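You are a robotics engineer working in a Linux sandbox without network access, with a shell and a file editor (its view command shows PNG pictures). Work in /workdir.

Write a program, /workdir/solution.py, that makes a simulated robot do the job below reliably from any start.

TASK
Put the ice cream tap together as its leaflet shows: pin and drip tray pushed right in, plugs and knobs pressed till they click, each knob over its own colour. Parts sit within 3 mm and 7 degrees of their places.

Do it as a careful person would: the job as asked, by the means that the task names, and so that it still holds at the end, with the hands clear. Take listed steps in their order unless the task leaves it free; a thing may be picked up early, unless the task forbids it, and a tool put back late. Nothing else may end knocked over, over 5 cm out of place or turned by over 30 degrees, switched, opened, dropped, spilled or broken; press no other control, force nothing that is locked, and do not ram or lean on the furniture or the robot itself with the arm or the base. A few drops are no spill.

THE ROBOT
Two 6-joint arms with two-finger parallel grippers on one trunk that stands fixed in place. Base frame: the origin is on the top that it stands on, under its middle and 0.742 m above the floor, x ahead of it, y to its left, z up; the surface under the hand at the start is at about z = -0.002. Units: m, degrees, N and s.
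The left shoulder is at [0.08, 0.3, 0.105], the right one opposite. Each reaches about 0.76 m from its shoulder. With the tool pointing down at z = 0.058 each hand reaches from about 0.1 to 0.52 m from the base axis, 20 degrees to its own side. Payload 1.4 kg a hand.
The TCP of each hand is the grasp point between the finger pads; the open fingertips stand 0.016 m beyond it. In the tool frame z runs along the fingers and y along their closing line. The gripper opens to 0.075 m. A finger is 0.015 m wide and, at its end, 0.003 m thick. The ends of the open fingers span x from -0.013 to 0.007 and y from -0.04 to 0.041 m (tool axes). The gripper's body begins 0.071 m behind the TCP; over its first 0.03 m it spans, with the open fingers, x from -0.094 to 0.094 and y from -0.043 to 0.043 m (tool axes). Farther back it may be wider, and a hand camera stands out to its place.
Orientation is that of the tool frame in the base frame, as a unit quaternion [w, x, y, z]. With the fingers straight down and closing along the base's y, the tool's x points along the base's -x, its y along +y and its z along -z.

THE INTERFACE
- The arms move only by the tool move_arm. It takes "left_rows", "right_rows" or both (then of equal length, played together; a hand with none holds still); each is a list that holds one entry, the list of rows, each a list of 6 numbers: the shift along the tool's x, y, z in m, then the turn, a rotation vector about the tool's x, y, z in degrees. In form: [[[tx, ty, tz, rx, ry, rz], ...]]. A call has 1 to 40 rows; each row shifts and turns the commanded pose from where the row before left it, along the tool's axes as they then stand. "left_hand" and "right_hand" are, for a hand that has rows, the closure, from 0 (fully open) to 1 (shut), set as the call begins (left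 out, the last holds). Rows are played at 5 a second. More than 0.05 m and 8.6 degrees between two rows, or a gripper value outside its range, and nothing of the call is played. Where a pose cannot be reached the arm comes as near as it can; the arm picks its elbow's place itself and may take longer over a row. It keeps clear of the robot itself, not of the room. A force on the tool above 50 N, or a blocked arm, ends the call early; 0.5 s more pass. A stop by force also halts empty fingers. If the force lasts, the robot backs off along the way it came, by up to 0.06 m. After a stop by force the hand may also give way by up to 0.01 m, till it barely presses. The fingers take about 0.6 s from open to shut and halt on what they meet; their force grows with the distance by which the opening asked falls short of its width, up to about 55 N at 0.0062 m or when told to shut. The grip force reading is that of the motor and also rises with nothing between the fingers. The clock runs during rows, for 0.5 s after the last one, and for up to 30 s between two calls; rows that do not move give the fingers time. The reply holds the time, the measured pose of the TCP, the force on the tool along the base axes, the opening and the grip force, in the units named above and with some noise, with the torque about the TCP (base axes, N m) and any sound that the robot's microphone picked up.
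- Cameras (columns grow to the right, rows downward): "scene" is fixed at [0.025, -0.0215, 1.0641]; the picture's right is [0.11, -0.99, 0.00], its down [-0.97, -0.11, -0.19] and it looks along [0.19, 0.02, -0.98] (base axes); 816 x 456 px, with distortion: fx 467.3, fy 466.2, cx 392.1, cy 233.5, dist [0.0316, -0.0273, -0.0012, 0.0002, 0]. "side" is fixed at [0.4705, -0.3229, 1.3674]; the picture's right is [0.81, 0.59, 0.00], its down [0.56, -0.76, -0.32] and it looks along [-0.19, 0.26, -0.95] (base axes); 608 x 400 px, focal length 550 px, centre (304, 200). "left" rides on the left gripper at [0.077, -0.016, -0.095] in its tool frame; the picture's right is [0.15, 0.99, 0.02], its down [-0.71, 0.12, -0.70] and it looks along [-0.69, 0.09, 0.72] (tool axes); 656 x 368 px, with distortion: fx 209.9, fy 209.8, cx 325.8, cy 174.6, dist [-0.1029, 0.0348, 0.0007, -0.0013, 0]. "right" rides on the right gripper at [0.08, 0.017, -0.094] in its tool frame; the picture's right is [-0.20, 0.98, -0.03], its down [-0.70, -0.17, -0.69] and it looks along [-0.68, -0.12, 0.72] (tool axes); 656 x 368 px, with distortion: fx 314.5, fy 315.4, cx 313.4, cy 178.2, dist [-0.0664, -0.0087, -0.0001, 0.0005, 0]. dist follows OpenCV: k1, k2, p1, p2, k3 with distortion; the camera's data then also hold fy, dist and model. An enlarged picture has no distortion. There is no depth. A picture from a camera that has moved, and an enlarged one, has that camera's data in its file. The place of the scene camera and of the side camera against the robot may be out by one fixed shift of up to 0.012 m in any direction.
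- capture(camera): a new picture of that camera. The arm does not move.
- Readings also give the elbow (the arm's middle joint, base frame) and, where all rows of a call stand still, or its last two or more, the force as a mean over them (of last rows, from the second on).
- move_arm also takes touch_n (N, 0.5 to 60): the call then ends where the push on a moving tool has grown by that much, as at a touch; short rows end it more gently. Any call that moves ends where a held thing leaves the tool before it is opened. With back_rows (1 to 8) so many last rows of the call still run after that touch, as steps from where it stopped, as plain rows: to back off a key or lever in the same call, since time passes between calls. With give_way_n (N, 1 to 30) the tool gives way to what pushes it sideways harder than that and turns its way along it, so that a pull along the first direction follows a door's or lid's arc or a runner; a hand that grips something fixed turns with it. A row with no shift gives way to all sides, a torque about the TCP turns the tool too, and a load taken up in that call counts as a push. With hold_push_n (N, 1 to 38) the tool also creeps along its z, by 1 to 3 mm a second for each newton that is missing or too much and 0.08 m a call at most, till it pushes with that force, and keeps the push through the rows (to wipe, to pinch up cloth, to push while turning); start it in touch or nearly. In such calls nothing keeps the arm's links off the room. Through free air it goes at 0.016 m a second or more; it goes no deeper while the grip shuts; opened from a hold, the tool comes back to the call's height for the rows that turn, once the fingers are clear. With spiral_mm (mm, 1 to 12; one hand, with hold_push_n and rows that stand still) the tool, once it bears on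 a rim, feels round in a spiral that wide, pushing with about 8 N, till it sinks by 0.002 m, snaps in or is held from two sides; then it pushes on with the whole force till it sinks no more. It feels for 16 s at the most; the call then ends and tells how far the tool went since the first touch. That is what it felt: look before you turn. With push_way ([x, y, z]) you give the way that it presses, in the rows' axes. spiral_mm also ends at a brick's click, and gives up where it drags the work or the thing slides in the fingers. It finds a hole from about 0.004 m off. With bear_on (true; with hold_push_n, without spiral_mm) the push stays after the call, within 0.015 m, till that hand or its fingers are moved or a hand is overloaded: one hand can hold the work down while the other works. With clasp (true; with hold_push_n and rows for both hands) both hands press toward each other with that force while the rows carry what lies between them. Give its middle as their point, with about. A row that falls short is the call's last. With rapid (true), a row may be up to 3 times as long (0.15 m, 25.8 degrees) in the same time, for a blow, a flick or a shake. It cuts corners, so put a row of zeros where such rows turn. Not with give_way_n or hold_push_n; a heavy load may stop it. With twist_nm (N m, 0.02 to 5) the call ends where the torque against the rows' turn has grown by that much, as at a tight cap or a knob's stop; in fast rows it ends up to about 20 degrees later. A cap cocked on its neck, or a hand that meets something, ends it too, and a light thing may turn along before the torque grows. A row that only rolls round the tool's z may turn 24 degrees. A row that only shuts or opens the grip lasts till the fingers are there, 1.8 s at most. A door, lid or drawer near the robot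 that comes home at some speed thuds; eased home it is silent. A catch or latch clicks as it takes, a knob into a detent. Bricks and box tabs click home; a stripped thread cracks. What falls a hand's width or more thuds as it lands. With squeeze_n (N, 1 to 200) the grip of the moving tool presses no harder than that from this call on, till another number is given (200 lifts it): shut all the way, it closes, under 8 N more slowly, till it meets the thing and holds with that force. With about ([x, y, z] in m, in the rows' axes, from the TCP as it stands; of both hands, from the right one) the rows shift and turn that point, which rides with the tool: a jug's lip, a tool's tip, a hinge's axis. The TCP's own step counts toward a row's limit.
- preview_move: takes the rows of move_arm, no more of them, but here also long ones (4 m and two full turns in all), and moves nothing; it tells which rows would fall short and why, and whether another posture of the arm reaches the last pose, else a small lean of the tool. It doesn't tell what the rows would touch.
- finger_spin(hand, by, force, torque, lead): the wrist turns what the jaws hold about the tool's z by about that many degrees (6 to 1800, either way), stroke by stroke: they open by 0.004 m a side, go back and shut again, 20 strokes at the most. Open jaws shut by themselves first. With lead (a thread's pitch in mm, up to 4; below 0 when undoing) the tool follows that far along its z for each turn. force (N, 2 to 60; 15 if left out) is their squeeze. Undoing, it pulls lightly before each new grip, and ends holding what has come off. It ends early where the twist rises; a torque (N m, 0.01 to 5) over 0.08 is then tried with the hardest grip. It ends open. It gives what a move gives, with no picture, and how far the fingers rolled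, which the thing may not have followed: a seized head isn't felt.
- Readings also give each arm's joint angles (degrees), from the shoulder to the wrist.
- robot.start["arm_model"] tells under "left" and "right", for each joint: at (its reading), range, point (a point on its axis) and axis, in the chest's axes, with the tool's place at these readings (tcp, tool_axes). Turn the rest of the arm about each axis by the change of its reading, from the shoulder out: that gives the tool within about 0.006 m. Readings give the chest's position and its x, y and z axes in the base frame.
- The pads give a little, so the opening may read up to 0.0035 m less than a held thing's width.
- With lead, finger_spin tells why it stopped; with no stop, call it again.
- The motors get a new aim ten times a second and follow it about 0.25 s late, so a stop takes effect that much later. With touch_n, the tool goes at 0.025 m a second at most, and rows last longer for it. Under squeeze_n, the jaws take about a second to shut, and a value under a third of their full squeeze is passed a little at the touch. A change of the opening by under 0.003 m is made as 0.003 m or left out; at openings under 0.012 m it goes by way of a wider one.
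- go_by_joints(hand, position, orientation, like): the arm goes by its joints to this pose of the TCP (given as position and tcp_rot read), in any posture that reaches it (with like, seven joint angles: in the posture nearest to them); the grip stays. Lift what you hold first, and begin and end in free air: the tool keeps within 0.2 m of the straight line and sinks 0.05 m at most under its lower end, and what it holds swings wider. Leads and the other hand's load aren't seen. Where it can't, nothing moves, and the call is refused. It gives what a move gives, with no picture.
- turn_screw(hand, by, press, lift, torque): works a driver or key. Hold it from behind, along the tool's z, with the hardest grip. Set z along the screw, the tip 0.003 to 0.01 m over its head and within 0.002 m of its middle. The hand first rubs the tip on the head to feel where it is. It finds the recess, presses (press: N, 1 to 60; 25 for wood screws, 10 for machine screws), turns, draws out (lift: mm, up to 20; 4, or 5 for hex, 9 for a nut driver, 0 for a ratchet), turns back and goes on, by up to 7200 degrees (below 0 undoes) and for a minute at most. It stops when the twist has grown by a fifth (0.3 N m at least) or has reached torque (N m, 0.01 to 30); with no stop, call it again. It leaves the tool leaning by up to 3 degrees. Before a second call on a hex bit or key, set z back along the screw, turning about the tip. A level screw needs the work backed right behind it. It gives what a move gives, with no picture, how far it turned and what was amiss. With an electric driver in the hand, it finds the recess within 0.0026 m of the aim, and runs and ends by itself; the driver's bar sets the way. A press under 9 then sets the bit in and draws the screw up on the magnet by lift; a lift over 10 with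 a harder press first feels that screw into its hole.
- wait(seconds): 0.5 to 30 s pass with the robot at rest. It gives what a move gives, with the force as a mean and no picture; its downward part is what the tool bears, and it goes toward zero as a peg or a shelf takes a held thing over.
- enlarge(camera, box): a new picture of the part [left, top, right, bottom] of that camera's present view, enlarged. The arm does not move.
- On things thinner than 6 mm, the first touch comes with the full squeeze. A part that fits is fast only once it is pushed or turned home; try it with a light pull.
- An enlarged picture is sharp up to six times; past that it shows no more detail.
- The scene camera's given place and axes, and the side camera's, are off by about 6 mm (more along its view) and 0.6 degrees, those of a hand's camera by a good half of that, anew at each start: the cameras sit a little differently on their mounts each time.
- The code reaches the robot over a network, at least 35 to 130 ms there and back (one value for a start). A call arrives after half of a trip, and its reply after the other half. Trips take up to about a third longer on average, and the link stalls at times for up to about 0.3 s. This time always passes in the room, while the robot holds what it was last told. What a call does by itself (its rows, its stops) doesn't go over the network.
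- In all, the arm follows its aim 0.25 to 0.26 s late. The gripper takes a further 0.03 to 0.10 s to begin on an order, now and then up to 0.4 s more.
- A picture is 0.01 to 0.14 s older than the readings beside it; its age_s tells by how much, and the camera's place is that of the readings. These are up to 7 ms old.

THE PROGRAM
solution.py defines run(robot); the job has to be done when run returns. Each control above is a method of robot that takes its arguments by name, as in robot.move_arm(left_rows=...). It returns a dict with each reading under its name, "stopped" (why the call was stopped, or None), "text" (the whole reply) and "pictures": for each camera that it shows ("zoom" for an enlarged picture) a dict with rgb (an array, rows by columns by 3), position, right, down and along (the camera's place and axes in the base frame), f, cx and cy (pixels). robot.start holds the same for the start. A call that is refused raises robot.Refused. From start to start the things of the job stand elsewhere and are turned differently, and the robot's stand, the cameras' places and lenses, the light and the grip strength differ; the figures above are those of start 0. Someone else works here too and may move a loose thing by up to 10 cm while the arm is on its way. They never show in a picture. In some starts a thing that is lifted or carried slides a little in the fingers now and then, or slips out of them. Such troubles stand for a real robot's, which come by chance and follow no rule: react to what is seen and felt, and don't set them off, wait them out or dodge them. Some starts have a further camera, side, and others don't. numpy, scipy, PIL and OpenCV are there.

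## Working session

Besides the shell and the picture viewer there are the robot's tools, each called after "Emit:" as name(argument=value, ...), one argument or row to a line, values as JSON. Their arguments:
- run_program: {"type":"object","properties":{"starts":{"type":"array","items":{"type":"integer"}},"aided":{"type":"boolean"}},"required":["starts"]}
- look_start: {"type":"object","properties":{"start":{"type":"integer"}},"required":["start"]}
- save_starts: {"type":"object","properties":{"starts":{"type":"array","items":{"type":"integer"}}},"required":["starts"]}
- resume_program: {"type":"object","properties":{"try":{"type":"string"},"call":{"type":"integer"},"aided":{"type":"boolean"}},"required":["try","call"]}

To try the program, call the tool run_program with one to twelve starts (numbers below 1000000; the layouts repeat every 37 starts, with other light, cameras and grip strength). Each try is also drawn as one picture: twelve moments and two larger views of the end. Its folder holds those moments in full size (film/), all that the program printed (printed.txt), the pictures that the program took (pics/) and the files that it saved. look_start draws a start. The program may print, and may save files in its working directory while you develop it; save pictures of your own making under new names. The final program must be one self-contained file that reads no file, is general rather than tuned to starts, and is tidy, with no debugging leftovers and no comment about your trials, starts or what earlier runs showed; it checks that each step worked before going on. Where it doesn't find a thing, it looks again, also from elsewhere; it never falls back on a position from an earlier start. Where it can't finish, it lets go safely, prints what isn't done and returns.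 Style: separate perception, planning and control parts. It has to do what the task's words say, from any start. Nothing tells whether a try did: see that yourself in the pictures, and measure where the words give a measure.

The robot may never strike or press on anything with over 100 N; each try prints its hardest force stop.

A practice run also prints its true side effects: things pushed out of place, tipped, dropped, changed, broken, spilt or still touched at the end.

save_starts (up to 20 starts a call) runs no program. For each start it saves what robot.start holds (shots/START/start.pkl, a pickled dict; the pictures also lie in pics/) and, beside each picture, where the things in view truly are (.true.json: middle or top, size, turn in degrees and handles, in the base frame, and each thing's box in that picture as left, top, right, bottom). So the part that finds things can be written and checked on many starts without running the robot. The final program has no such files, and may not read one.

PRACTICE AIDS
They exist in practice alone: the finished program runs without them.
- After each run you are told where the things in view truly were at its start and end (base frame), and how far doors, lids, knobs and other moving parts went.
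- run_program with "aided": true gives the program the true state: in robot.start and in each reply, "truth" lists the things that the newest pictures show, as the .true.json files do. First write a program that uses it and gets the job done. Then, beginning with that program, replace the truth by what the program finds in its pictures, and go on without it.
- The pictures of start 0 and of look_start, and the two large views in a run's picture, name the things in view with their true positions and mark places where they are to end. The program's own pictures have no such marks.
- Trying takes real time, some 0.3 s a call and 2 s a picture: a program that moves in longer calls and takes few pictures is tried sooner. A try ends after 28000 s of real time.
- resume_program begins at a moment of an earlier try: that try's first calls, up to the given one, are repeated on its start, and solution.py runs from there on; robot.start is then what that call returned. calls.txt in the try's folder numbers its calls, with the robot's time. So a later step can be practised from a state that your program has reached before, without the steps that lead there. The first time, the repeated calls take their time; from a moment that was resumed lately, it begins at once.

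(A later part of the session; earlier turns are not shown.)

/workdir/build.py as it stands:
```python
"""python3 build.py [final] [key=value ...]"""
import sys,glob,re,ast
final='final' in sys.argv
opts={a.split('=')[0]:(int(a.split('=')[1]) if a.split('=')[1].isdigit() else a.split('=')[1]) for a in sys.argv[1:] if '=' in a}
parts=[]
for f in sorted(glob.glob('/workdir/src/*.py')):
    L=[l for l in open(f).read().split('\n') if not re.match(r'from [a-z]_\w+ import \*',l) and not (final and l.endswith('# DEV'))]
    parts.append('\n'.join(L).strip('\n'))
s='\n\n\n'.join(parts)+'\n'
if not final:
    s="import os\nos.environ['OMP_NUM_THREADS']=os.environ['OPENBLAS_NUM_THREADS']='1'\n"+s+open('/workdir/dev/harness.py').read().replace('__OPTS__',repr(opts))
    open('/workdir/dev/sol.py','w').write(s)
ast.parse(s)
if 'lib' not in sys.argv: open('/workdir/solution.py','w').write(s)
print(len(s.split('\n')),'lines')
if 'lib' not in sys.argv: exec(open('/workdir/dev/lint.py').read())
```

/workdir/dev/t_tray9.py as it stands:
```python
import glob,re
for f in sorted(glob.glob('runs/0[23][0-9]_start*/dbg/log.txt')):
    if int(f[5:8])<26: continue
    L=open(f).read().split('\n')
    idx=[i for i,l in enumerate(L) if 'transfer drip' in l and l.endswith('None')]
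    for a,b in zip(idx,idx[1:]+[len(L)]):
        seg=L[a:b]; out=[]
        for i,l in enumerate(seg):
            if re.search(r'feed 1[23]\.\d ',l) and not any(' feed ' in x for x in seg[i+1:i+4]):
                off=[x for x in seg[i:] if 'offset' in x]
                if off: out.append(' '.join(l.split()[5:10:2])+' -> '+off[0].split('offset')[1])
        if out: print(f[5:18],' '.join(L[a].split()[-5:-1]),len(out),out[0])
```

View /workdir/tmp/m.png

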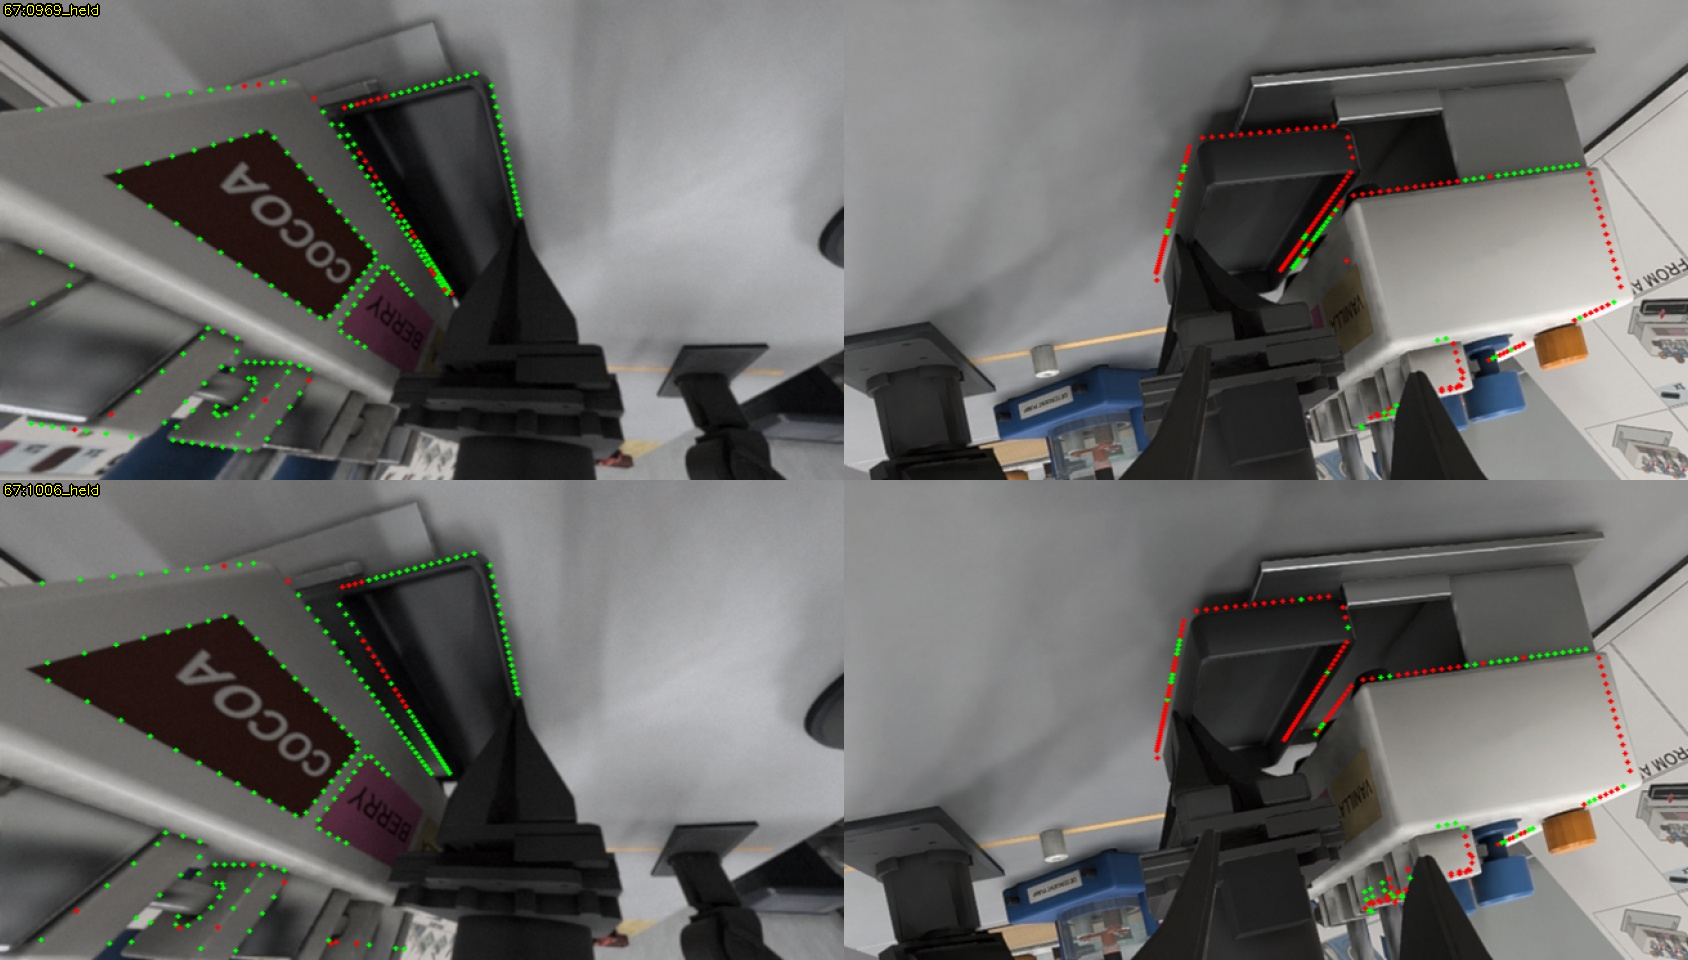

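Emit:
run_program(
  starts=[161,164,162,185,186,187,188,189,190,191,192,193],
)

```text
start 161: the program ran to its end; ended at 1645 s after 1094 calls; force stops 0; side effects: none; picture: runs/039_start161/film.png
truly, at the start (base frame, m): draw valve middle [0.113, -0.023, 0.037], turned 126.0 degrees; draw lever middle [0.101, -0.15, 0.026], turned 137.0 degrees; draw valve middle [0.17, 0.061, 0.037], turned -103.0 degrees; draw lever middle [0.465, 0.069, 0.026], turned 65.0 degrees; draw valve middle [0.231, -0.219, 0.037], turned -70.0 degrees; draw lever middle [0.539, 0.118, 0.026], turned 36.0 degrees; pivot pin middle [0.313, -0.302, 0.001], turned 173.0 degrees; drip tray middle [0.224, -0.061, 0.004], turned -96.0 degrees; lever knob middle [0.483, 0.108, 0.007], turned 178.0 degrees; lever knob middle [0.251, 0.116, 0.007], turned 121.0 degrees; lever knob middle [0.371, 0.107, 0.007], turned 90.0 degrees; bleed plug middle [0.292, 0.195, 0.005], turned -89.0 degrees; bleed plug middle [0.37, 0.21, 0.005], turned -136.0 degrees; spindle nut middle [0.356, 0.3, 0.005], turned 92.0 degrees; rinse jet middle [0.398, 0.335, 0.004], turned 103.0 degrees; rinse jet middle [0.444, 0.276, 0.004], turned 126.0 degrees
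truly, at the end (base frame, m): draw valve middle [0.372, -0.099, 0.098], turned -14.0 degrees; draw lever middle [0.354, -0.042, 0.138], turned -97.0 degrees; draw valve middle [0.365, -0.152, 0.098], turned 166.0 degrees; draw lever middle [0.347, -0.096, 0.138], turned -97.0 degrees; draw valve middle [0.379, -0.045, 0.098], turned -64.0 degrees; draw lever middle [0.34, -0.149, 0.138], turned -97.0 degrees; pivot pin middle [0.338, -0.109, 0.116], turned -97.0 degrees; drip tray middle [0.331, -0.095, 0.012], turned -97.0 degrees; lever knob middle [0.347, -0.041, 0.179], turned 69.0 degrees; lever knob middle [0.34, -0.095, 0.179], turned -174.0 degrees; lever knob middle [0.333, -0.148, 0.179], turned 82.0 degrees; bleed plug middle [0.404, -0.157, 0.104], turned -27.0 degrees; bleed plug middle [0.418, -0.05, 0.104], turned 83.0 degrees; thumb nut middle [0.217, -0.44, 0.096], turned -122.0 degrees; pump cover middle [0.186, -0.49, 0.07], turned -122.0 degrees; roller retainer middle [0.191, -0.493, 0.071], turned -122.0 degrees
Setback: the plug is not where it was
The tap is put together.

start 164: the program ran to its end; ended at 1428 s after 909 calls; force stops 0; side effects: none; picture: runs/039_start164/film.png
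truly, at the start (base frame, m): draw valve middle [0.266, -0.206, 0.034], turned -91.0 degrees; draw lever middle [0.16, 0.126, 0.023], turned 91.0 degrees; draw valve middle [0.229, 0.081, 0.034], turned 169.0 degrees; draw lever middle [0.382, 0.096, 0.023], turned 27.0 degrees; draw valve middle [0.28, 0.213, 0.034], turned 106.0 degrees; draw lever middle [0.159, -0.229, 0.023], turned 134.0 degrees; pivot pin middle [0.299, -0.25, 0.0], turned 169.0 degrees; drip tray middle [0.151, -0.099, 0.003], turned -114.0 degrees; lever knob middle [0.294, 0.161, 0.005], turned -104.0 degrees; lever knob middle [0.246, 0.152, 0.009], turned 94.0 degrees; lever knob middle [0.379, 0.161, 0.005], turned -179.0 degrees; bleed plug middle [0.355, 0.255, 0.003], turned -95.0 degrees; bleed plug middle [0.419, 0.258, 0.003], turned -21.0 degrees; spindle nut middle [0.353, 0.342, 0.003], turned 74.0 degrees; sump filter middle [0.476, 0.355, 0.022], turned 96.0 degrees; rinse jet middle [0.391, 0.415, 0.003], turned 40.0 degrees
truly, at the end (base frame, m): draw valve middle [0.345, -0.096, 0.091], turned -104.0 degrees; draw lever middle [0.328, -0.042, 0.129], turned -98.0 degrees; draw valve middle [0.352, -0.045, 0.091], turned 102.0 degrees; draw lever middle [0.334, 0.01, 0.129], turned -98.0 degrees; draw valve middle [0.359, 0.006, 0.091], turned 102.0 degrees; draw lever middle [0.321, -0.092, 0.129], turned -98.0 degrees; pivot pin middle [0.319, -0.054, 0.108], turned -98.0 degrees; drip tray middle [0.313, -0.04, 0.01], turned -98.0 degrees; lever knob middle [0.328, 0.011, 0.168], turned 127.0 degrees; lever knob middle [0.321, -0.041, 0.168], turned 146.0 degrees; lever knob middle [0.314, -0.091, 0.168], turned -173.0 degrees; bleed plug middle [0.381, -0.101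, 0.097], turned -42.0 degrees; bleed plug middle [0.395, 0.001, 0.097], turned 67.0 degrees; thumb nut middle [0.192, -0.393, 0.095], turned -89.0 degrees; pump cover middle [0.193, -0.452, 0.069], turned -89.0 degrees; thumb nut middle [0.193, -0.511, 0.095], turned -89.0 degrees
The tap is put together.

start 162: the program ran to its end; ended at 1348 s after 917 calls; force stops 0; side effects: none; picture: runs/039_start162/film.png
truly, at the start (base frame, m): draw valve middle [0.25, 0.021, 0.038], turned 72.0 degrees; draw lever middle [0.133, 0.155, 0.027], turned -65.0 degrees; draw valve middle [0.294, -0.418, 0.038], turned 11.0 degrees; draw lever middle [0.426, 0.024, 0.027], turned -169.0 degrees; draw valve middle [0.384, -0.309, 0.038], turned 41.0 degrees; draw lever middle [0.378, 0.018, 0.027], turned 17.0 degrees; pivot pin middle [0.425, -0.361, 0.002], turned -166.0 degrees; drip tray middle [0.211, -0.13, 0.006], turned -80.0 degrees; lever knob middle [0.383, 0.102, 0.008], turned -135.0 degrees; lever knob middle [0.141, -0.027, 0.008], turned -32.0 degrees; lever knob middle [0.453, 0.11, 0.008], turned 180.0 degrees; bleed plug middle [0.295, 0.027, 0.006], turned -92.0 degrees; bleed plug middle [0.247, 0.119, 0.006], turned 126.0 degrees; rinse jet middle [0.333, 0.283, 0.005], turned 111.0 degrees; rinse jet middle [0.312, 0.246, 0.005], turned 55.0 degrees; rinse arm middle [0.311, 0.338, 0.007], turned -170.0 degrees
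truly, at the end (base frame, m): draw valve middle [0.407, -0.083, 0.097], turned 23.0 degrees; draw lever middle [0.382, -0.087, 0.137], turned -81.0 degrees; draw valve middle [0.422, -0.188, 0.097], turned 132.0 degrees; draw lever middle [0.39, -0.139, 0.137], turned -81.0 degrees; draw valve middle [0.414, -0.136, 0.097], turned 36.0 degrees; draw lever middle [0.398, -0.192, 0.137], turned -81.0 degrees; pivot pin middle [0.385, -0.155, 0.115], turned -81.0 degrees; drip tray middle [0.374, -0.14, 0.014], turned -81.0 degrees; lever knob middle [0.375, -0.088, 0.177], turned 99.0 degrees; lever knob middle [0.383, -0.14, 0.177], turned 173.0 degrees; lever knob middle [0.391, -0.193, 0.177], turned -96.0 degrees; bleed plug middle [0.445, -0.078, 0.104], turned 57.0 degrees; bleed plug middle [0.461, -0.182, 0.104], turned 68.0 degrees; thumb nut middle [0.314, -0.556, 0.101], turned -80.0 degrees; pump roller middle [0.286, -0.466, 0.008], turned 124.0 degrees; rinse arm middle [0.311, 0.338, 0.007], turned -170.0 degrees
The tap is put together.

start 185: the program ran to its end; ended at 1667 s after 1021 calls; force stops 0; side effects: none; picture: runs/039_start185/film.png
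truly, at the start (base frame, m): draw valve middle [0.157, 0.192, 0.041], turned -23.0 degrees; draw lever middle [0.191, 0.241, 0.03], turned 77.0 degrees; draw valve middle [0.434, 0.16, 0.041], turned 148.0 degrees; draw lever middle [0.126, -0.024, 0.03], turned -4.0 degrees; draw valve middle [0.331, -0.132, 0.041], turned 38.0 degrees; draw lever middle [0.505, -0.099, 0.03], turned -20.0 degrees; pivot pin middle [0.385, -0.19, 0.005], turned -172.0 degrees; drip tray middle [0.228, 0.001, 0.008], turned -73.0 degrees; lever knob middle [0.44, 0.299, 0.015], turned 136.0 degrees; lever knob middle [0.286, 0.232, 0.011], turned 29.0 degrees; lever knob middle [0.248, 0.164, 0.011], turned 163.0 degrees; bleed plug middle [0.197, -0.158, 0.017], turned 73.0 degrees; bleed plug middle [0.37, 0.171, 0.008], turned -67.0 degrees; spindle nut middle [0.287, 0.335, 0.009], turned 130.0 degrees; sump filter middle [0.356, 0.428, 0.026], turned 149.0 degrees; pump roller middle [0.301, -0.432, 0.055], turned 138.0 degrees
truly, at the end (base frame, m): draw valve middle [0.386, 0.02, 0.102], turned -144.0 degrees; draw lever middle [0.351, 0.068, 0.142], turned -79.0 degrees; draw valve middle [0.375, 0.073, 0.102], turned -116.0 degrees; draw lever middle [0.362, 0.015, 0.142], turned -79.0 degrees; draw valve middle [0.396, -0.033, 0.102], turned -23.0 degrees; draw lever middle [0.372, -0.037, 0.142], turned -79.0 degrees; pivot pin middle [0.357, 0.0, 0.12], turned -79.0 degrees; drip tray middle [0.345, 0.012, 0.016], turned -79.0 degrees; lever knob middle [0.344, 0.067, 0.182], turned 54.0 degrees; lever knob middle [0.355, 0.014, 0.182], turned 161.0 degrees; lever knob middle [0.365, -0.039, 0.182], turned -169.0 degrees; bleed plug middle [0.435, -0.026,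 0.108], turned -11.0 degrees; bleed plug middle [0.414, 0.081, 0.108], turned 101.0 degrees; thumb nut middle [0.242, -0.41, 0.1], turned -42.0 degrees; pump cover middle [0.286, -0.449, 0.074], turned -42.0 degrees; thumb nut middle [0.33, -0.488, 0.1], turned -42.0 degrees
Setback: the lever cannot be seated as it is held
The tap is put together.

start 186: the program ran to its end; ended at 1414 s after 953 calls; force stops 0; side effects: none; picture: runs/039_start186/film.png
truly, at the start (base frame, m): draw valve middle [0.181, 0.241, 0.036], turned -163.0 degrees; draw lever middle [0.319, 0.325, 0.025], turned 22.0 degrees; draw valve middle [0.547, 0.313, 0.036], turned -54.0 degrees; draw lever middle [0.401, -0.09, 0.025], turned -33.0 degrees; draw valve middle [0.162, 0.124, 0.036], turned -24.0 degrees; draw lever middle [0.347, -0.235, 0.025], turned -171.0 degrees; pivot pin middle [0.399, -0.146, -0.001], turned -161.0 degrees; drip tray middle [0.216, 0.014, 0.002], turned -81.0 degrees; lever knob middle [0.389, 0.274, 0.005], turned -154.0 degrees; lever knob middle [0.369, 0.21, 0.009], turned 121.0 degrees; lever knob middle [0.45, 0.237, 0.005], turned 28.0 degrees; bleed plug middle [0.24, 0.357, 0.003], turned 159.0 degrees; bleed plug middle [0.24, 0.286, 0.003], turned -87.0 degrees; thumb nut middle [0.336, -0.343, 0.093], turned -107.0 degrees; sump filter middle [0.432, 0.382, 0.021], turned 118.0 degrees; worn roller middle [0.314, -0.377, 0.049], turned 73.0 degrees
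truly, at the end (base frame, m): draw valve middle [0.397, 0.101, 0.098], turned -172.0 degrees; draw lever middle [0.371, 0.101, 0.139], turned -87.0 degrees; draw valve middle [0.402, -0.008, 0.098], turned -53.0 degrees; draw lever middle [0.374, 0.046, 0.139], turned -87.0 degrees; draw valve middle [0.4, 0.047, 0.098], turned 2.0 degrees; draw lever middle [0.377, -0.01, 0.139], turned -87.0 degrees; pivot pin middle [0.367, 0.031, 0.116], turned -87.0 degrees; drip tray middle [0.358, 0.044, 0.01], turned -87.0 degrees; lever knob middle [0.363, 0.1, 0.18], turned -163.0 degrees; lever knob middle [0.366, 0.046, 0.18], turned 45.0 degrees; lever knob middle [0.369, -0.01, 0.18], turned 154.0 degrees; bleed plug middle [0.443, -0.007, 0.104], turned -107.0 degrees; bleed plug middle [0.437, 0.104, 0.104], turned 81.0 degrees; thumb nut middle [0.302, -0.455, 0.093], turned -107.0 degrees; thumb nut middle [0.336, -0.343, 0.093], turned -107.0 degrees; pump cover middle [0.319, -0.399, 0.067], turned -107.0 degrees
The tap is put together.

start 187: the program ran to its end; ended at 1519 s after 997 calls; force stops 0; side effects: none; picture: runs/039_start187/film.png
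truly, at the start (base frame, m): draw valve middle [0.161, 0.088, 0.033], turned 163.0 degrees; draw lever middle [0.366, -0.194, 0.023], turned -79.0 degrees; draw valve middle [0.425, -0.192, 0.033], turned 36.0 degrees; draw lever middle [0.13, -0.167, 0.023], turned 35.0 degrees; draw valve middle [0.399, 0.167, 0.033], turned 121.0 degrees; draw lever middle [0.471, 0.059, 0.023], turned -56.0 degrees; pivot pin middle [0.365, -0.243, -0.003], turned -179.0 degrees; drip tray middle [0.146, -0.024, 0.001], turned 177.0 degrees; lever knob middle [0.195, 0.165, 0.003], turned -149.0 degrees; lever knob middle [0.369, 0.206, 0.003], turned -123.0 degrees; lever knob middle [0.342, 0.148, 0.003], turned 159.0 degrees; bleed plug middle [0.155, 0.244, 0.001], turned 155.0 degrees; bleed plug middle [0.237, 0.256, 0.001], turned 37.0 degrees; sump filter middle [0.399, 0.311, 0.021], turned 89.0 degrees; spindle nut middle [0.332, 0.284, 0.0], turned 62.0 degrees; rinse jet middle [0.415, 0.411, 0.0], turned 146.0 degrees
truly, at the end (base frame, m): draw valve middle [0.372, -0.093, 0.095], turned 86.0 degrees; draw lever middle [0.345, -0.039, 0.136], turned -89.0 degrees; draw valve middle [0.371, -0.038, 0.095], turned 26.0 degrees; draw lever middle [0.347, -0.093, 0.136], turned -89.0 degrees; draw valve middle [0.37, 0.017, 0.095], turned 163.0 degrees; draw lever middle [0.345, 0.016, 0.136], turned -89.0 degrees; pivot pin middle [0.339, -0.053, 0.113], turned -89.0 degrees; drip tray middle [0.33, -0.04, 0.009], turned -89.0 degrees; lever knob middle [0.338, 0.015, 0.177], turned -167.0 degrees; lever knob middle [0.338, -0.039, 0.177], turned 166.0 degrees; lever knob middle [0.339, -0.093, 0.177], turned -164.0 degrees; bleed plug middle [0.412, -0.092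, 0.102], turned -105.0 degrees; bleed plug middle [0.41, 0.017, 0.102], turned 74.0 degrees; thumb nut middle [0.218, -0.424, 0.09], turned -54.0 degrees; pump cover middle [0.251, -0.471, 0.065], turned -54.0 degrees; thumb nut middle [0.285, -0.518, 0.09], turned -54.0 degrees
The tap is put together.

start 188: the program ran to its end; ended at 1464 s after 981 calls; force stops 0; side effects: none; picture: runs/039_start188/film.png
truly, at the start (base frame, m): draw valve middle [0.18, -0.22, 0.038], turned 115.0 degrees; draw lever middle [0.314, 0.131, 0.027], turned 6.0 degrees; draw valve middle [0.277, -0.379, 0.038], turned 42.0 degrees; draw lever middle [0.15, 0.18, 0.027], turned 158.0 degrees; draw valve middle [0.323, 0.231, 0.038], turned 118.0 degrees; draw lever middle [0.421, -0.222, 0.027], turned 83.0 degrees; pivot pin middle [0.359, -0.286, 0.002], turned 160.0 degrees; drip tray middle [0.169, -0.023, 0.005], turned 81.0 degrees; lever knob middle [0.44, 0.054, 0.012], turned 56.0 degrees; lever knob middle [0.509, 0.111, 0.008], turned 129.0 degrees; lever knob middle [0.358, 0.123, 0.008], turned -44.0 degrees; bleed plug middle [0.542, 0.154, 0.005], turned 120.0 degrees; bleed plug middle [0.399, 0.21, 0.005], turned 81.0 degrees; spindle nut middle [0.4, 0.287, 0.005], turned 134.0 degrees; rinse jet middle [0.396, 0.337, 0.004], turned 116.0 degrees; sump filter middle [0.483, 0.267, 0.023], turned 59.0 degrees
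truly, at the end (base frame, m): draw valve middle [0.399, -0.083, 0.101], turned 110.0 degrees; draw lever middle [0.374, -0.077, 0.142], turned -100.0 degrees; draw valve middle [0.389, -0.137, 0.101], turned 48.0 degrees; draw lever middle [0.384, -0.023, 0.142], turned -100.0 degrees; draw valve middle [0.409, -0.028, 0.101], turned 158.0 degrees; draw lever middle [0.363, -0.132, 0.142], turned -101.0 degrees; pivot pin middle [0.364, -0.091, 0.119], turned -101.0 degrees; drip tray middle [0.358, -0.073, 0.013], turned 79.0 degrees; lever knob middle [0.377, -0.022, 0.183], turned 88.0 degrees; lever knob middle [0.366, -0.076, 0.183], turned 124.0 degrees; lever knob middle [0.356, -0.131, 0.183], turned -178.0 degrees; bleed plug middle [0.428, -0.144, 0.107], turned -120.0 degrees; bleed plug middle [0.449, -0.036, 0.107], turned 79.0 degrees; thumb nut middle [0.203, -0.43, 0.102], turned -116.0 degrees; pump cover middle [0.175, -0.485, 0.074], turned -116.0 degrees; roller retainer middle [0.181, -0.488, 0.075], turned -116.0 degrees
The tap is put together.

start 189: the program ran to its end; ended at 1410 s after 962 calls; force stops 0; side effects: none; picture: runs/039_start189/film.png
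truly, at the start (base frame, m): draw valve middle [0.508, -0.162, 0.034], turned -20.0 degrees; draw lever middle [0.252, -0.02, 0.023], turned -81.0 degrees; draw valve middle [0.226, 0.054, 0.034], turned 125.0 degrees; draw lever middle [0.495, -0.123, 0.023], turned 124.0 degrees; draw valve middle [0.379, 0.162, 0.034], turned 127.0 degrees; draw lever middle [0.496, 0.343, 0.023], turned 179.0 degrees; pivot pin middle [0.394, -0.166, -0.001], turned -175.0 degrees; drip tray middle [0.15, 0.034, 0.002], turned 103.0 degrees; lever knob middle [0.442, 0.266, 0.009], turned 108.0 degrees; lever knob middle [0.476, 0.151, 0.004], turned 75.0 degrees; lever knob middle [0.247, 0.144, 0.004], turned 22.0 degrees; bleed plug middle [0.201, 0.215, 0.002], turned 97.0 degrees; bleed plug middle [0.296, 0.294, 0.002], turned 48.0 degrees; sump filter middle [0.371, 0.336, 0.02], turned 86.0 degrees; thumb nut middle [0.293, -0.359, 0.098], turned -74.0 degrees; pump roller middle [0.333, -0.411, 0.052], turned 106.0 degrees
truly, at the end (base frame, m): draw valve middle [0.377, 0.081, 0.094], turned 39.0 degrees; draw lever middle [0.368, -0.028, 0.134], turned -82.0 degrees; draw valve middle [0.392, -0.024, 0.094], turned 69.0 degrees; draw lever middle [0.36, 0.025, 0.134], turned -82.0 degrees; draw valve middle [0.385, 0.029, 0.094], turned -149.0 degrees; draw lever middle [0.353, 0.078, 0.134], turned -82.0 degrees; pivot pin middle [0.355, 0.01, 0.112], turned -82.0 degrees; drip tray middle [0.345, 0.022, 0.01], turned 98.0 degrees; lever knob middle [0.346, 0.077, 0.174], turned 74.0 degrees; lever knob middle [0.353, 0.024, 0.174], turned -154.0 degrees; lever knob middle [0.361, -0.029, 0.174], turned 129.0 degrees; bleed plug middle [0.431, -0.019,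 0.101], turned 65.0 degrees; bleed plug middle [0.416, 0.087, 0.101], turned 83.0 degrees; thumb nut middle [0.293, -0.359, 0.098], turned -74.0 degrees; thumb nut middle [0.328, -0.476, 0.098], turned -74.0 degrees; pump cover middle [0.311, -0.418, 0.071], turned -74.0 degrees
The tap is put together.

start 190: the program ran to its end; ended at 1522 s after 969 calls; force stops 0; side effects: none; picture: runs/039_start190/film.png
truly, at the start (base frame, m): draw valve middle [0.268, 0.063, 0.039], turned -87.0 degrees; draw lever middle [0.177, 0.086, 0.029], turned -148.0 degrees; draw valve middle [0.418, -0.158, 0.039], turned -15.0 degrees; draw lever middle [0.46, 0.198, 0.029], turned -114.0 degrees; draw valve middle [0.511, 0.0, 0.039], turned -75.0 degrees; draw lever middle [0.367, 0.129, 0.029], turned -28.0 degrees; pivot pin middle [0.419, -0.242, 0.004], turned -162.0 degrees; drip tray middle [0.271, -0.089, 0.008], turned -78.0 degrees; lever knob middle [0.28, 0.118, 0.01], turned -168.0 degrees; lever knob middle [0.31, 0.156, 0.01], turned -49.0 degrees; lever knob middle [0.454, 0.14, 0.01], turned -131.0 degrees; bleed plug middle [0.243, 0.157, 0.008], turned -11.0 degrees; bleed plug middle [0.389, 0.248, 0.008], turned -32.0 degrees; sump filter middle [0.365, 0.316, 0.024], turned 131.0 degrees; thumb nut middle [0.391, -0.424, 0.101], turned -74.0 degrees; pump roller middle [0.339, -0.316, 0.01], turned 97.0 degrees
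truly, at the end (base frame, m): draw valve middle [0.422, -0.078, 0.098], turned -98.0 degrees; draw lever middle [0.385, -0.033, 0.137], turned -76.0 degrees; draw valve middle [0.409, -0.027, 0.098], turned -81.0 degrees; draw lever middle [0.372, 0.017, 0.137], turned -76.0 degrees; draw valve middle [0.396, 0.024, 0.098], turned 17.0 degrees; draw lever middle [0.397, -0.083, 0.137], turned -76.0 degrees; pivot pin middle [0.382, -0.048, 0.115], turned -76.0 degrees; drip tray middle [0.37, -0.035, 0.015], turned -76.0 degrees; lever knob middle [0.365, 0.016, 0.176], turned 74.0 degrees; lever knob middle [0.378, -0.034, 0.176], turned 164.0 degrees; lever knob middle [0.391, -0.085, 0.176], turned 103.0 degrees; bleed plug middle [0.458, -0.069, 0.104], turned 94.0 degrees; bleed plug middle [0.433, 0.033, 0.104], turned 121.0 degrees; thumb nut middle [0.391, -0.424, 0.101], turned -74.0 degrees; pump cover middle [0.408, -0.482, 0.075], turned -74.0 degrees; roller retainer middle [0.413, -0.48, 0.076], turned -74.0 degrees
The tap is put together.

start 191: the program ran to its end; ended at 1533 s after 1011 calls; force stops 0; side effects: none; picture: runs/039_start191/film.png
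truly, at the start (base frame, m): draw valve middle [0.315, 0.082, 0.036], turned -175.0 degrees; draw lever middle [0.547, -0.13, 0.025], turned -30.0 degrees; draw valve middle [0.213, 0.034, 0.036], turned 171.0 degrees; draw lever middle [0.295, 0.147, 0.025], turned -133.0 degrees; draw valve middle [0.31, -0.205, 0.036], turned 178.0 degrees; draw lever middle [0.394, -0.208, 0.025], turned -174.0 degrees; pivot pin middle [0.421, -0.278, 0.0], turned -163.0 degrees; drip tray middle [0.207, -0.159, 0.003], turned -90.0 degrees; lever knob middle [0.254, 0.088, 0.006], turned -118.0 degrees; lever knob middle [0.433, 0.145, 0.006], turned 118.0 degrees; lever knob middle [0.45, 0.254, 0.006], turned 49.0 degrees; bleed plug middle [0.338, 0.193, 0.004], turned -105.0 degrees; bleed plug middle [0.383, 0.22, 0.004], turned -68.0 degrees; sump filter middle [0.433, 0.359, 0.021], turned 116.0 degrees; spindle nut middle [0.317, 0.315, 0.004], turned 109.0 degrees; rinse jet middle [0.367, 0.379, 0.002], turned 95.0 degrees
truly, at the end (base frame, m): draw valve middle [0.41, 0.003, 0.096], turned -169.0 degrees; draw lever middle [0.395, -0.055, 0.136], turned -79.0 degrees; draw valve middle [0.42, -0.05, 0.096], turned 109.0 degrees; draw lever middle [0.385, -0.002, 0.136], turned -80.0 degrees; draw valve middle [0.429, -0.102, 0.096], turned -174.0 degrees; draw lever middle [0.405, -0.108, 0.136], turned -80.0 degrees; pivot pin middle [0.39, -0.07, 0.114], turned -79.0 degrees; drip tray middle [0.379, -0.056, 0.011], turned -80.0 degrees; lever knob middle [0.378, -0.004, 0.176], turned 161.0 degrees; lever knob middle [0.388, -0.056, 0.176], turned 160.0 degrees; lever knob middle [0.398, -0.109, 0.176], turned -169.0 degrees; bleed plug middle [0.448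, 0.01, 0.103], turned 63.0 degrees; bleed plug middle [0.468, -0.096, 0.103], turned 76.0 degrees; thumb nut middle [0.346, -0.437, 0.1], turned -74.0 degrees; pump cover middle [0.363, -0.497, 0.073], turned -74.0 degrees; roller retainer middle [0.369, -0.495, 0.074], turned -74.0 degrees
Setback: the right arm was stopped: stopped in row 6 (right hand): the held thing left the tool; the commanded pose is now the measured one
The tap is put together.

start 192: the program ran to its end; ended at 1709 s after 1121 calls; force stops 0; side effects: none; picture: runs/039_start192/film.png
truly, at the start (base frame, m): draw valve middle [0.129, -0.004, 0.043], turned -144.0 degrees; draw lever middle [0.2, 0.015, 0.031], turned 111.0 degrees; draw valve middle [0.15, -0.068, 0.043], turned -97.0 degrees; draw lever middle [0.381, -0.384, 0.031], turned -70.0 degrees; draw valve middle [0.131, -0.148, 0.043], turned -176.0 degrees; draw lever middle [0.324, 0.089, 0.031], turned -40.0 degrees; pivot pin middle [0.439, -0.314, 0.004], turned -174.0 degrees; drip tray middle [0.253, -0.128, 0.008], turned -80.0 degrees; lever knob middle [0.453, 0.119, 0.01], turned -30.0 degrees; lever knob middle [0.431, 0.072, 0.01], turned -103.0 degrees; lever knob middle [0.355, 0.026, 0.01], turned -89.0 degrees; bleed plug middle [0.27, 0.103, 0.008], turned 82.0 degrees; bleed plug middle [0.403, 0.197, 0.008], turned -25.0 degrees; sump filter middle [0.438, 0.25, 0.025], turned 61.0 degrees; rinse jet middle [0.359, 0.333, 0.006], turned 102.0 degrees; rinse jet middle [0.316, 0.293, 0.006], turned 62.0 degrees
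truly, at the end (base frame, m): draw valve middle [0.412, -0.056, 0.11], turned 142.0 degrees; draw lever middle [0.407, -0.177, 0.154], turned -79.0 degrees; draw valve middle [0.423, -0.114, 0.11], turned -178.0 degrees; draw lever middle [0.395, -0.119, 0.154], turned -79.0 degrees; draw valve middle [0.434, -0.172, 0.11], turned 168.0 degrees; draw lever middle [0.384, -0.061, 0.154], turned -79.0 degrees; pivot pin middle [0.391, -0.136, 0.13], turned -79.0 degrees; drip tray middle [0.378, -0.121, 0.016], turned -79.0 degrees; lever knob middle [0.377, -0.062, 0.199], turned 131.0 degrees; lever knob middle [0.387, -0.121, 0.199], turned -143.0 degrees; lever knob middle [0.399, -0.179, 0.199], turned -176.0 degrees; bleed plug middle [0.454, -0.047, 0.117], turned 102.0 degrees; bleed plug middle [0.476, -0.164, 0.117], turned 125.0 degrees; thumb nut middle [0.332, -0.498, 0.098], turned -46.0 degrees; pump cover middle [0.373, -0.541, 0.072], turned -46.0 degrees; pump roller middle [0.307, -0.407, 0.008], turned 141.0 degrees
Setback: the plug is not where it was
The tap is put together.

start 193: the program ran to its end; ended at 1548 s after 973 calls; force stops 0; side effects: none; picture: runs/039_start193/film.png
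truly, at the start (base frame, m): draw valve middle [0.234, 0.172, 0.036], turned -51.0 degrees; draw lever middle [0.386, -0.11, 0.025], turned -153.0 degrees; draw valve middle [0.165, -0.172, 0.036], turned -37.0 degrees; draw lever middle [0.39, 0.19, 0.025], turned -123.0 degrees; draw valve middle [0.156, 0.209, 0.036], turned 0.0 degrees; draw lever middle [0.328, -0.262, 0.025], turned 149.0 degrees; pivot pin middle [0.353, -0.157, 0.0], turned 176.0 degrees; drip tray middle [0.165, 0.03, 0.003], turned -73.0 degrees; lever knob middle [0.263, 0.216, 0.006], turned 84.0 degrees; lever knob middle [0.33, 0.246, 0.006], turned -118.0 degrees; lever knob middle [0.178, 0.256, 0.006], turned 1.0 degrees; bleed plug middle [0.294, 0.316, 0.004], turned 20.0 degrees; bleed plug middle [0.498, 0.351, 0.004], turned 0.0 degrees; thumb nut middle [0.224, -0.373, 0.098], turned -75.0 degrees; sump filter middle [0.382, 0.393, 0.022], turned 86.0 degrees; pump roller middle [0.213, -0.315, 0.005], turned 62.0 degrees
truly, at the end (base frame, m): draw valve middle [0.354, 0.031, 0.097], turned -55.0 degrees; draw lever middle [0.321, 0.08, 0.137], turned -81.0 degrees; draw valve middle [0.362, -0.023, 0.097], turned -45.0 degrees; draw lever middle [0.329, 0.027, 0.137], turned -81.0 degrees; draw valve middle [0.346, 0.084, 0.097], turned 0.0 degrees; draw lever middle [0.337, -0.027, 0.137], turned -82.0 degrees; pivot pin middle [0.324, 0.011, 0.115], turned -82.0 degrees; drip tray middle [0.313, 0.026, 0.011], turned -82.0 degrees; lever knob middle [0.314, 0.079, 0.178], turned 143.0 degrees; lever knob middle [0.322, 0.026, 0.178], turned 174.0 degrees; lever knob middle [0.33, -0.028, 0.178], turned 114.0 degrees; bleed plug middle [0.385, 0.09, 0.103], turned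 84.0 degrees; bleed plug middle [0.401, -0.017, 0.103], turned 49.0 degrees; thumb nut middle [0.224, -0.373, 0.098], turned -75.0 degrees; thumb nut middle [0.255, -0.49, 0.098], turned -75.0 degrees; pump cover middle [0.239, -0.432, 0.071], turned -75.0 degrees
Setback: the lever is not where it was
The tap is put together.
```

```bash
cd /workdir && python3 build.py final && cp solution.py tmp/final_040.py && diff tmp/final_036.py solution.py; ls runs | grep -E "start(69|70|71|72|73|141|167|194|195|196|198|201)$"; python3 dev/t_tray9.py | grep ^039
```

```text
2936 lines
unused ['_']
long []
2729a2730
>         asides, correction = ([0, 0, 0, 2.5, -2.5, 5, -5], 1.7 * MM) if part.kind is TRAY else ([0] * 5, MM)
2731c2732
<             for aside in np.array([0, 2.5, -2.5, 5, -5]) * MM * (part.kind is TRAY):
---
>             for aside in np.array(asides) * MM:
2741c2742
<                 bias = bias / 2 - np.clip(sideways @ miss / 2, -MM, MM)
---
>                 bias = bias / 2 - np.clip(sideways @ miss / 2, -correction, correction)
039_start161/ right 0.7 lean 0 1 12.0 3.0 -0.0 ->  [41.597  2.708  0.171]
039_start162/ right 0.8 lean 0 1 12.0 0.5 -0.6 ->  [41.503  1.359  0.127]
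039_start185/ left 0.8 lean 10 1 12.5 -3.0 -0.3 ->  [41.971  3.684  1.083]
039_start186/ left 0.7 lean 0 1 14.0 -1.3 -0.6 ->  [39.858  2.453  0.073]
039_start187/ right 0.6 lean 0 1 13.0 -2.3 -0.7 ->  [40.088  1.684  0.117]
039_start188/ right 0.7 lean 0 1 13.2 2.0 0.2 ->  [40.585  3.341  0.376]
039_start189/ right 1.2 lean 10 1 12.7 1.4 -1.2 ->  [41.039  1.872  0.206]
039_start191/ left 1.2 lean 40 1 13.2 0.6 -0.7 ->  [40.438  1.459  0.444]
039_start192/ right 0.5 lean -10 1 13.3 2.5 1.4 ->  [41.635  2.083  0.322]
039_start193/ left 0.8 lean 0 1 13.5 0.2 -0.0 ->  [40.098  1.87   0.26 ]
```

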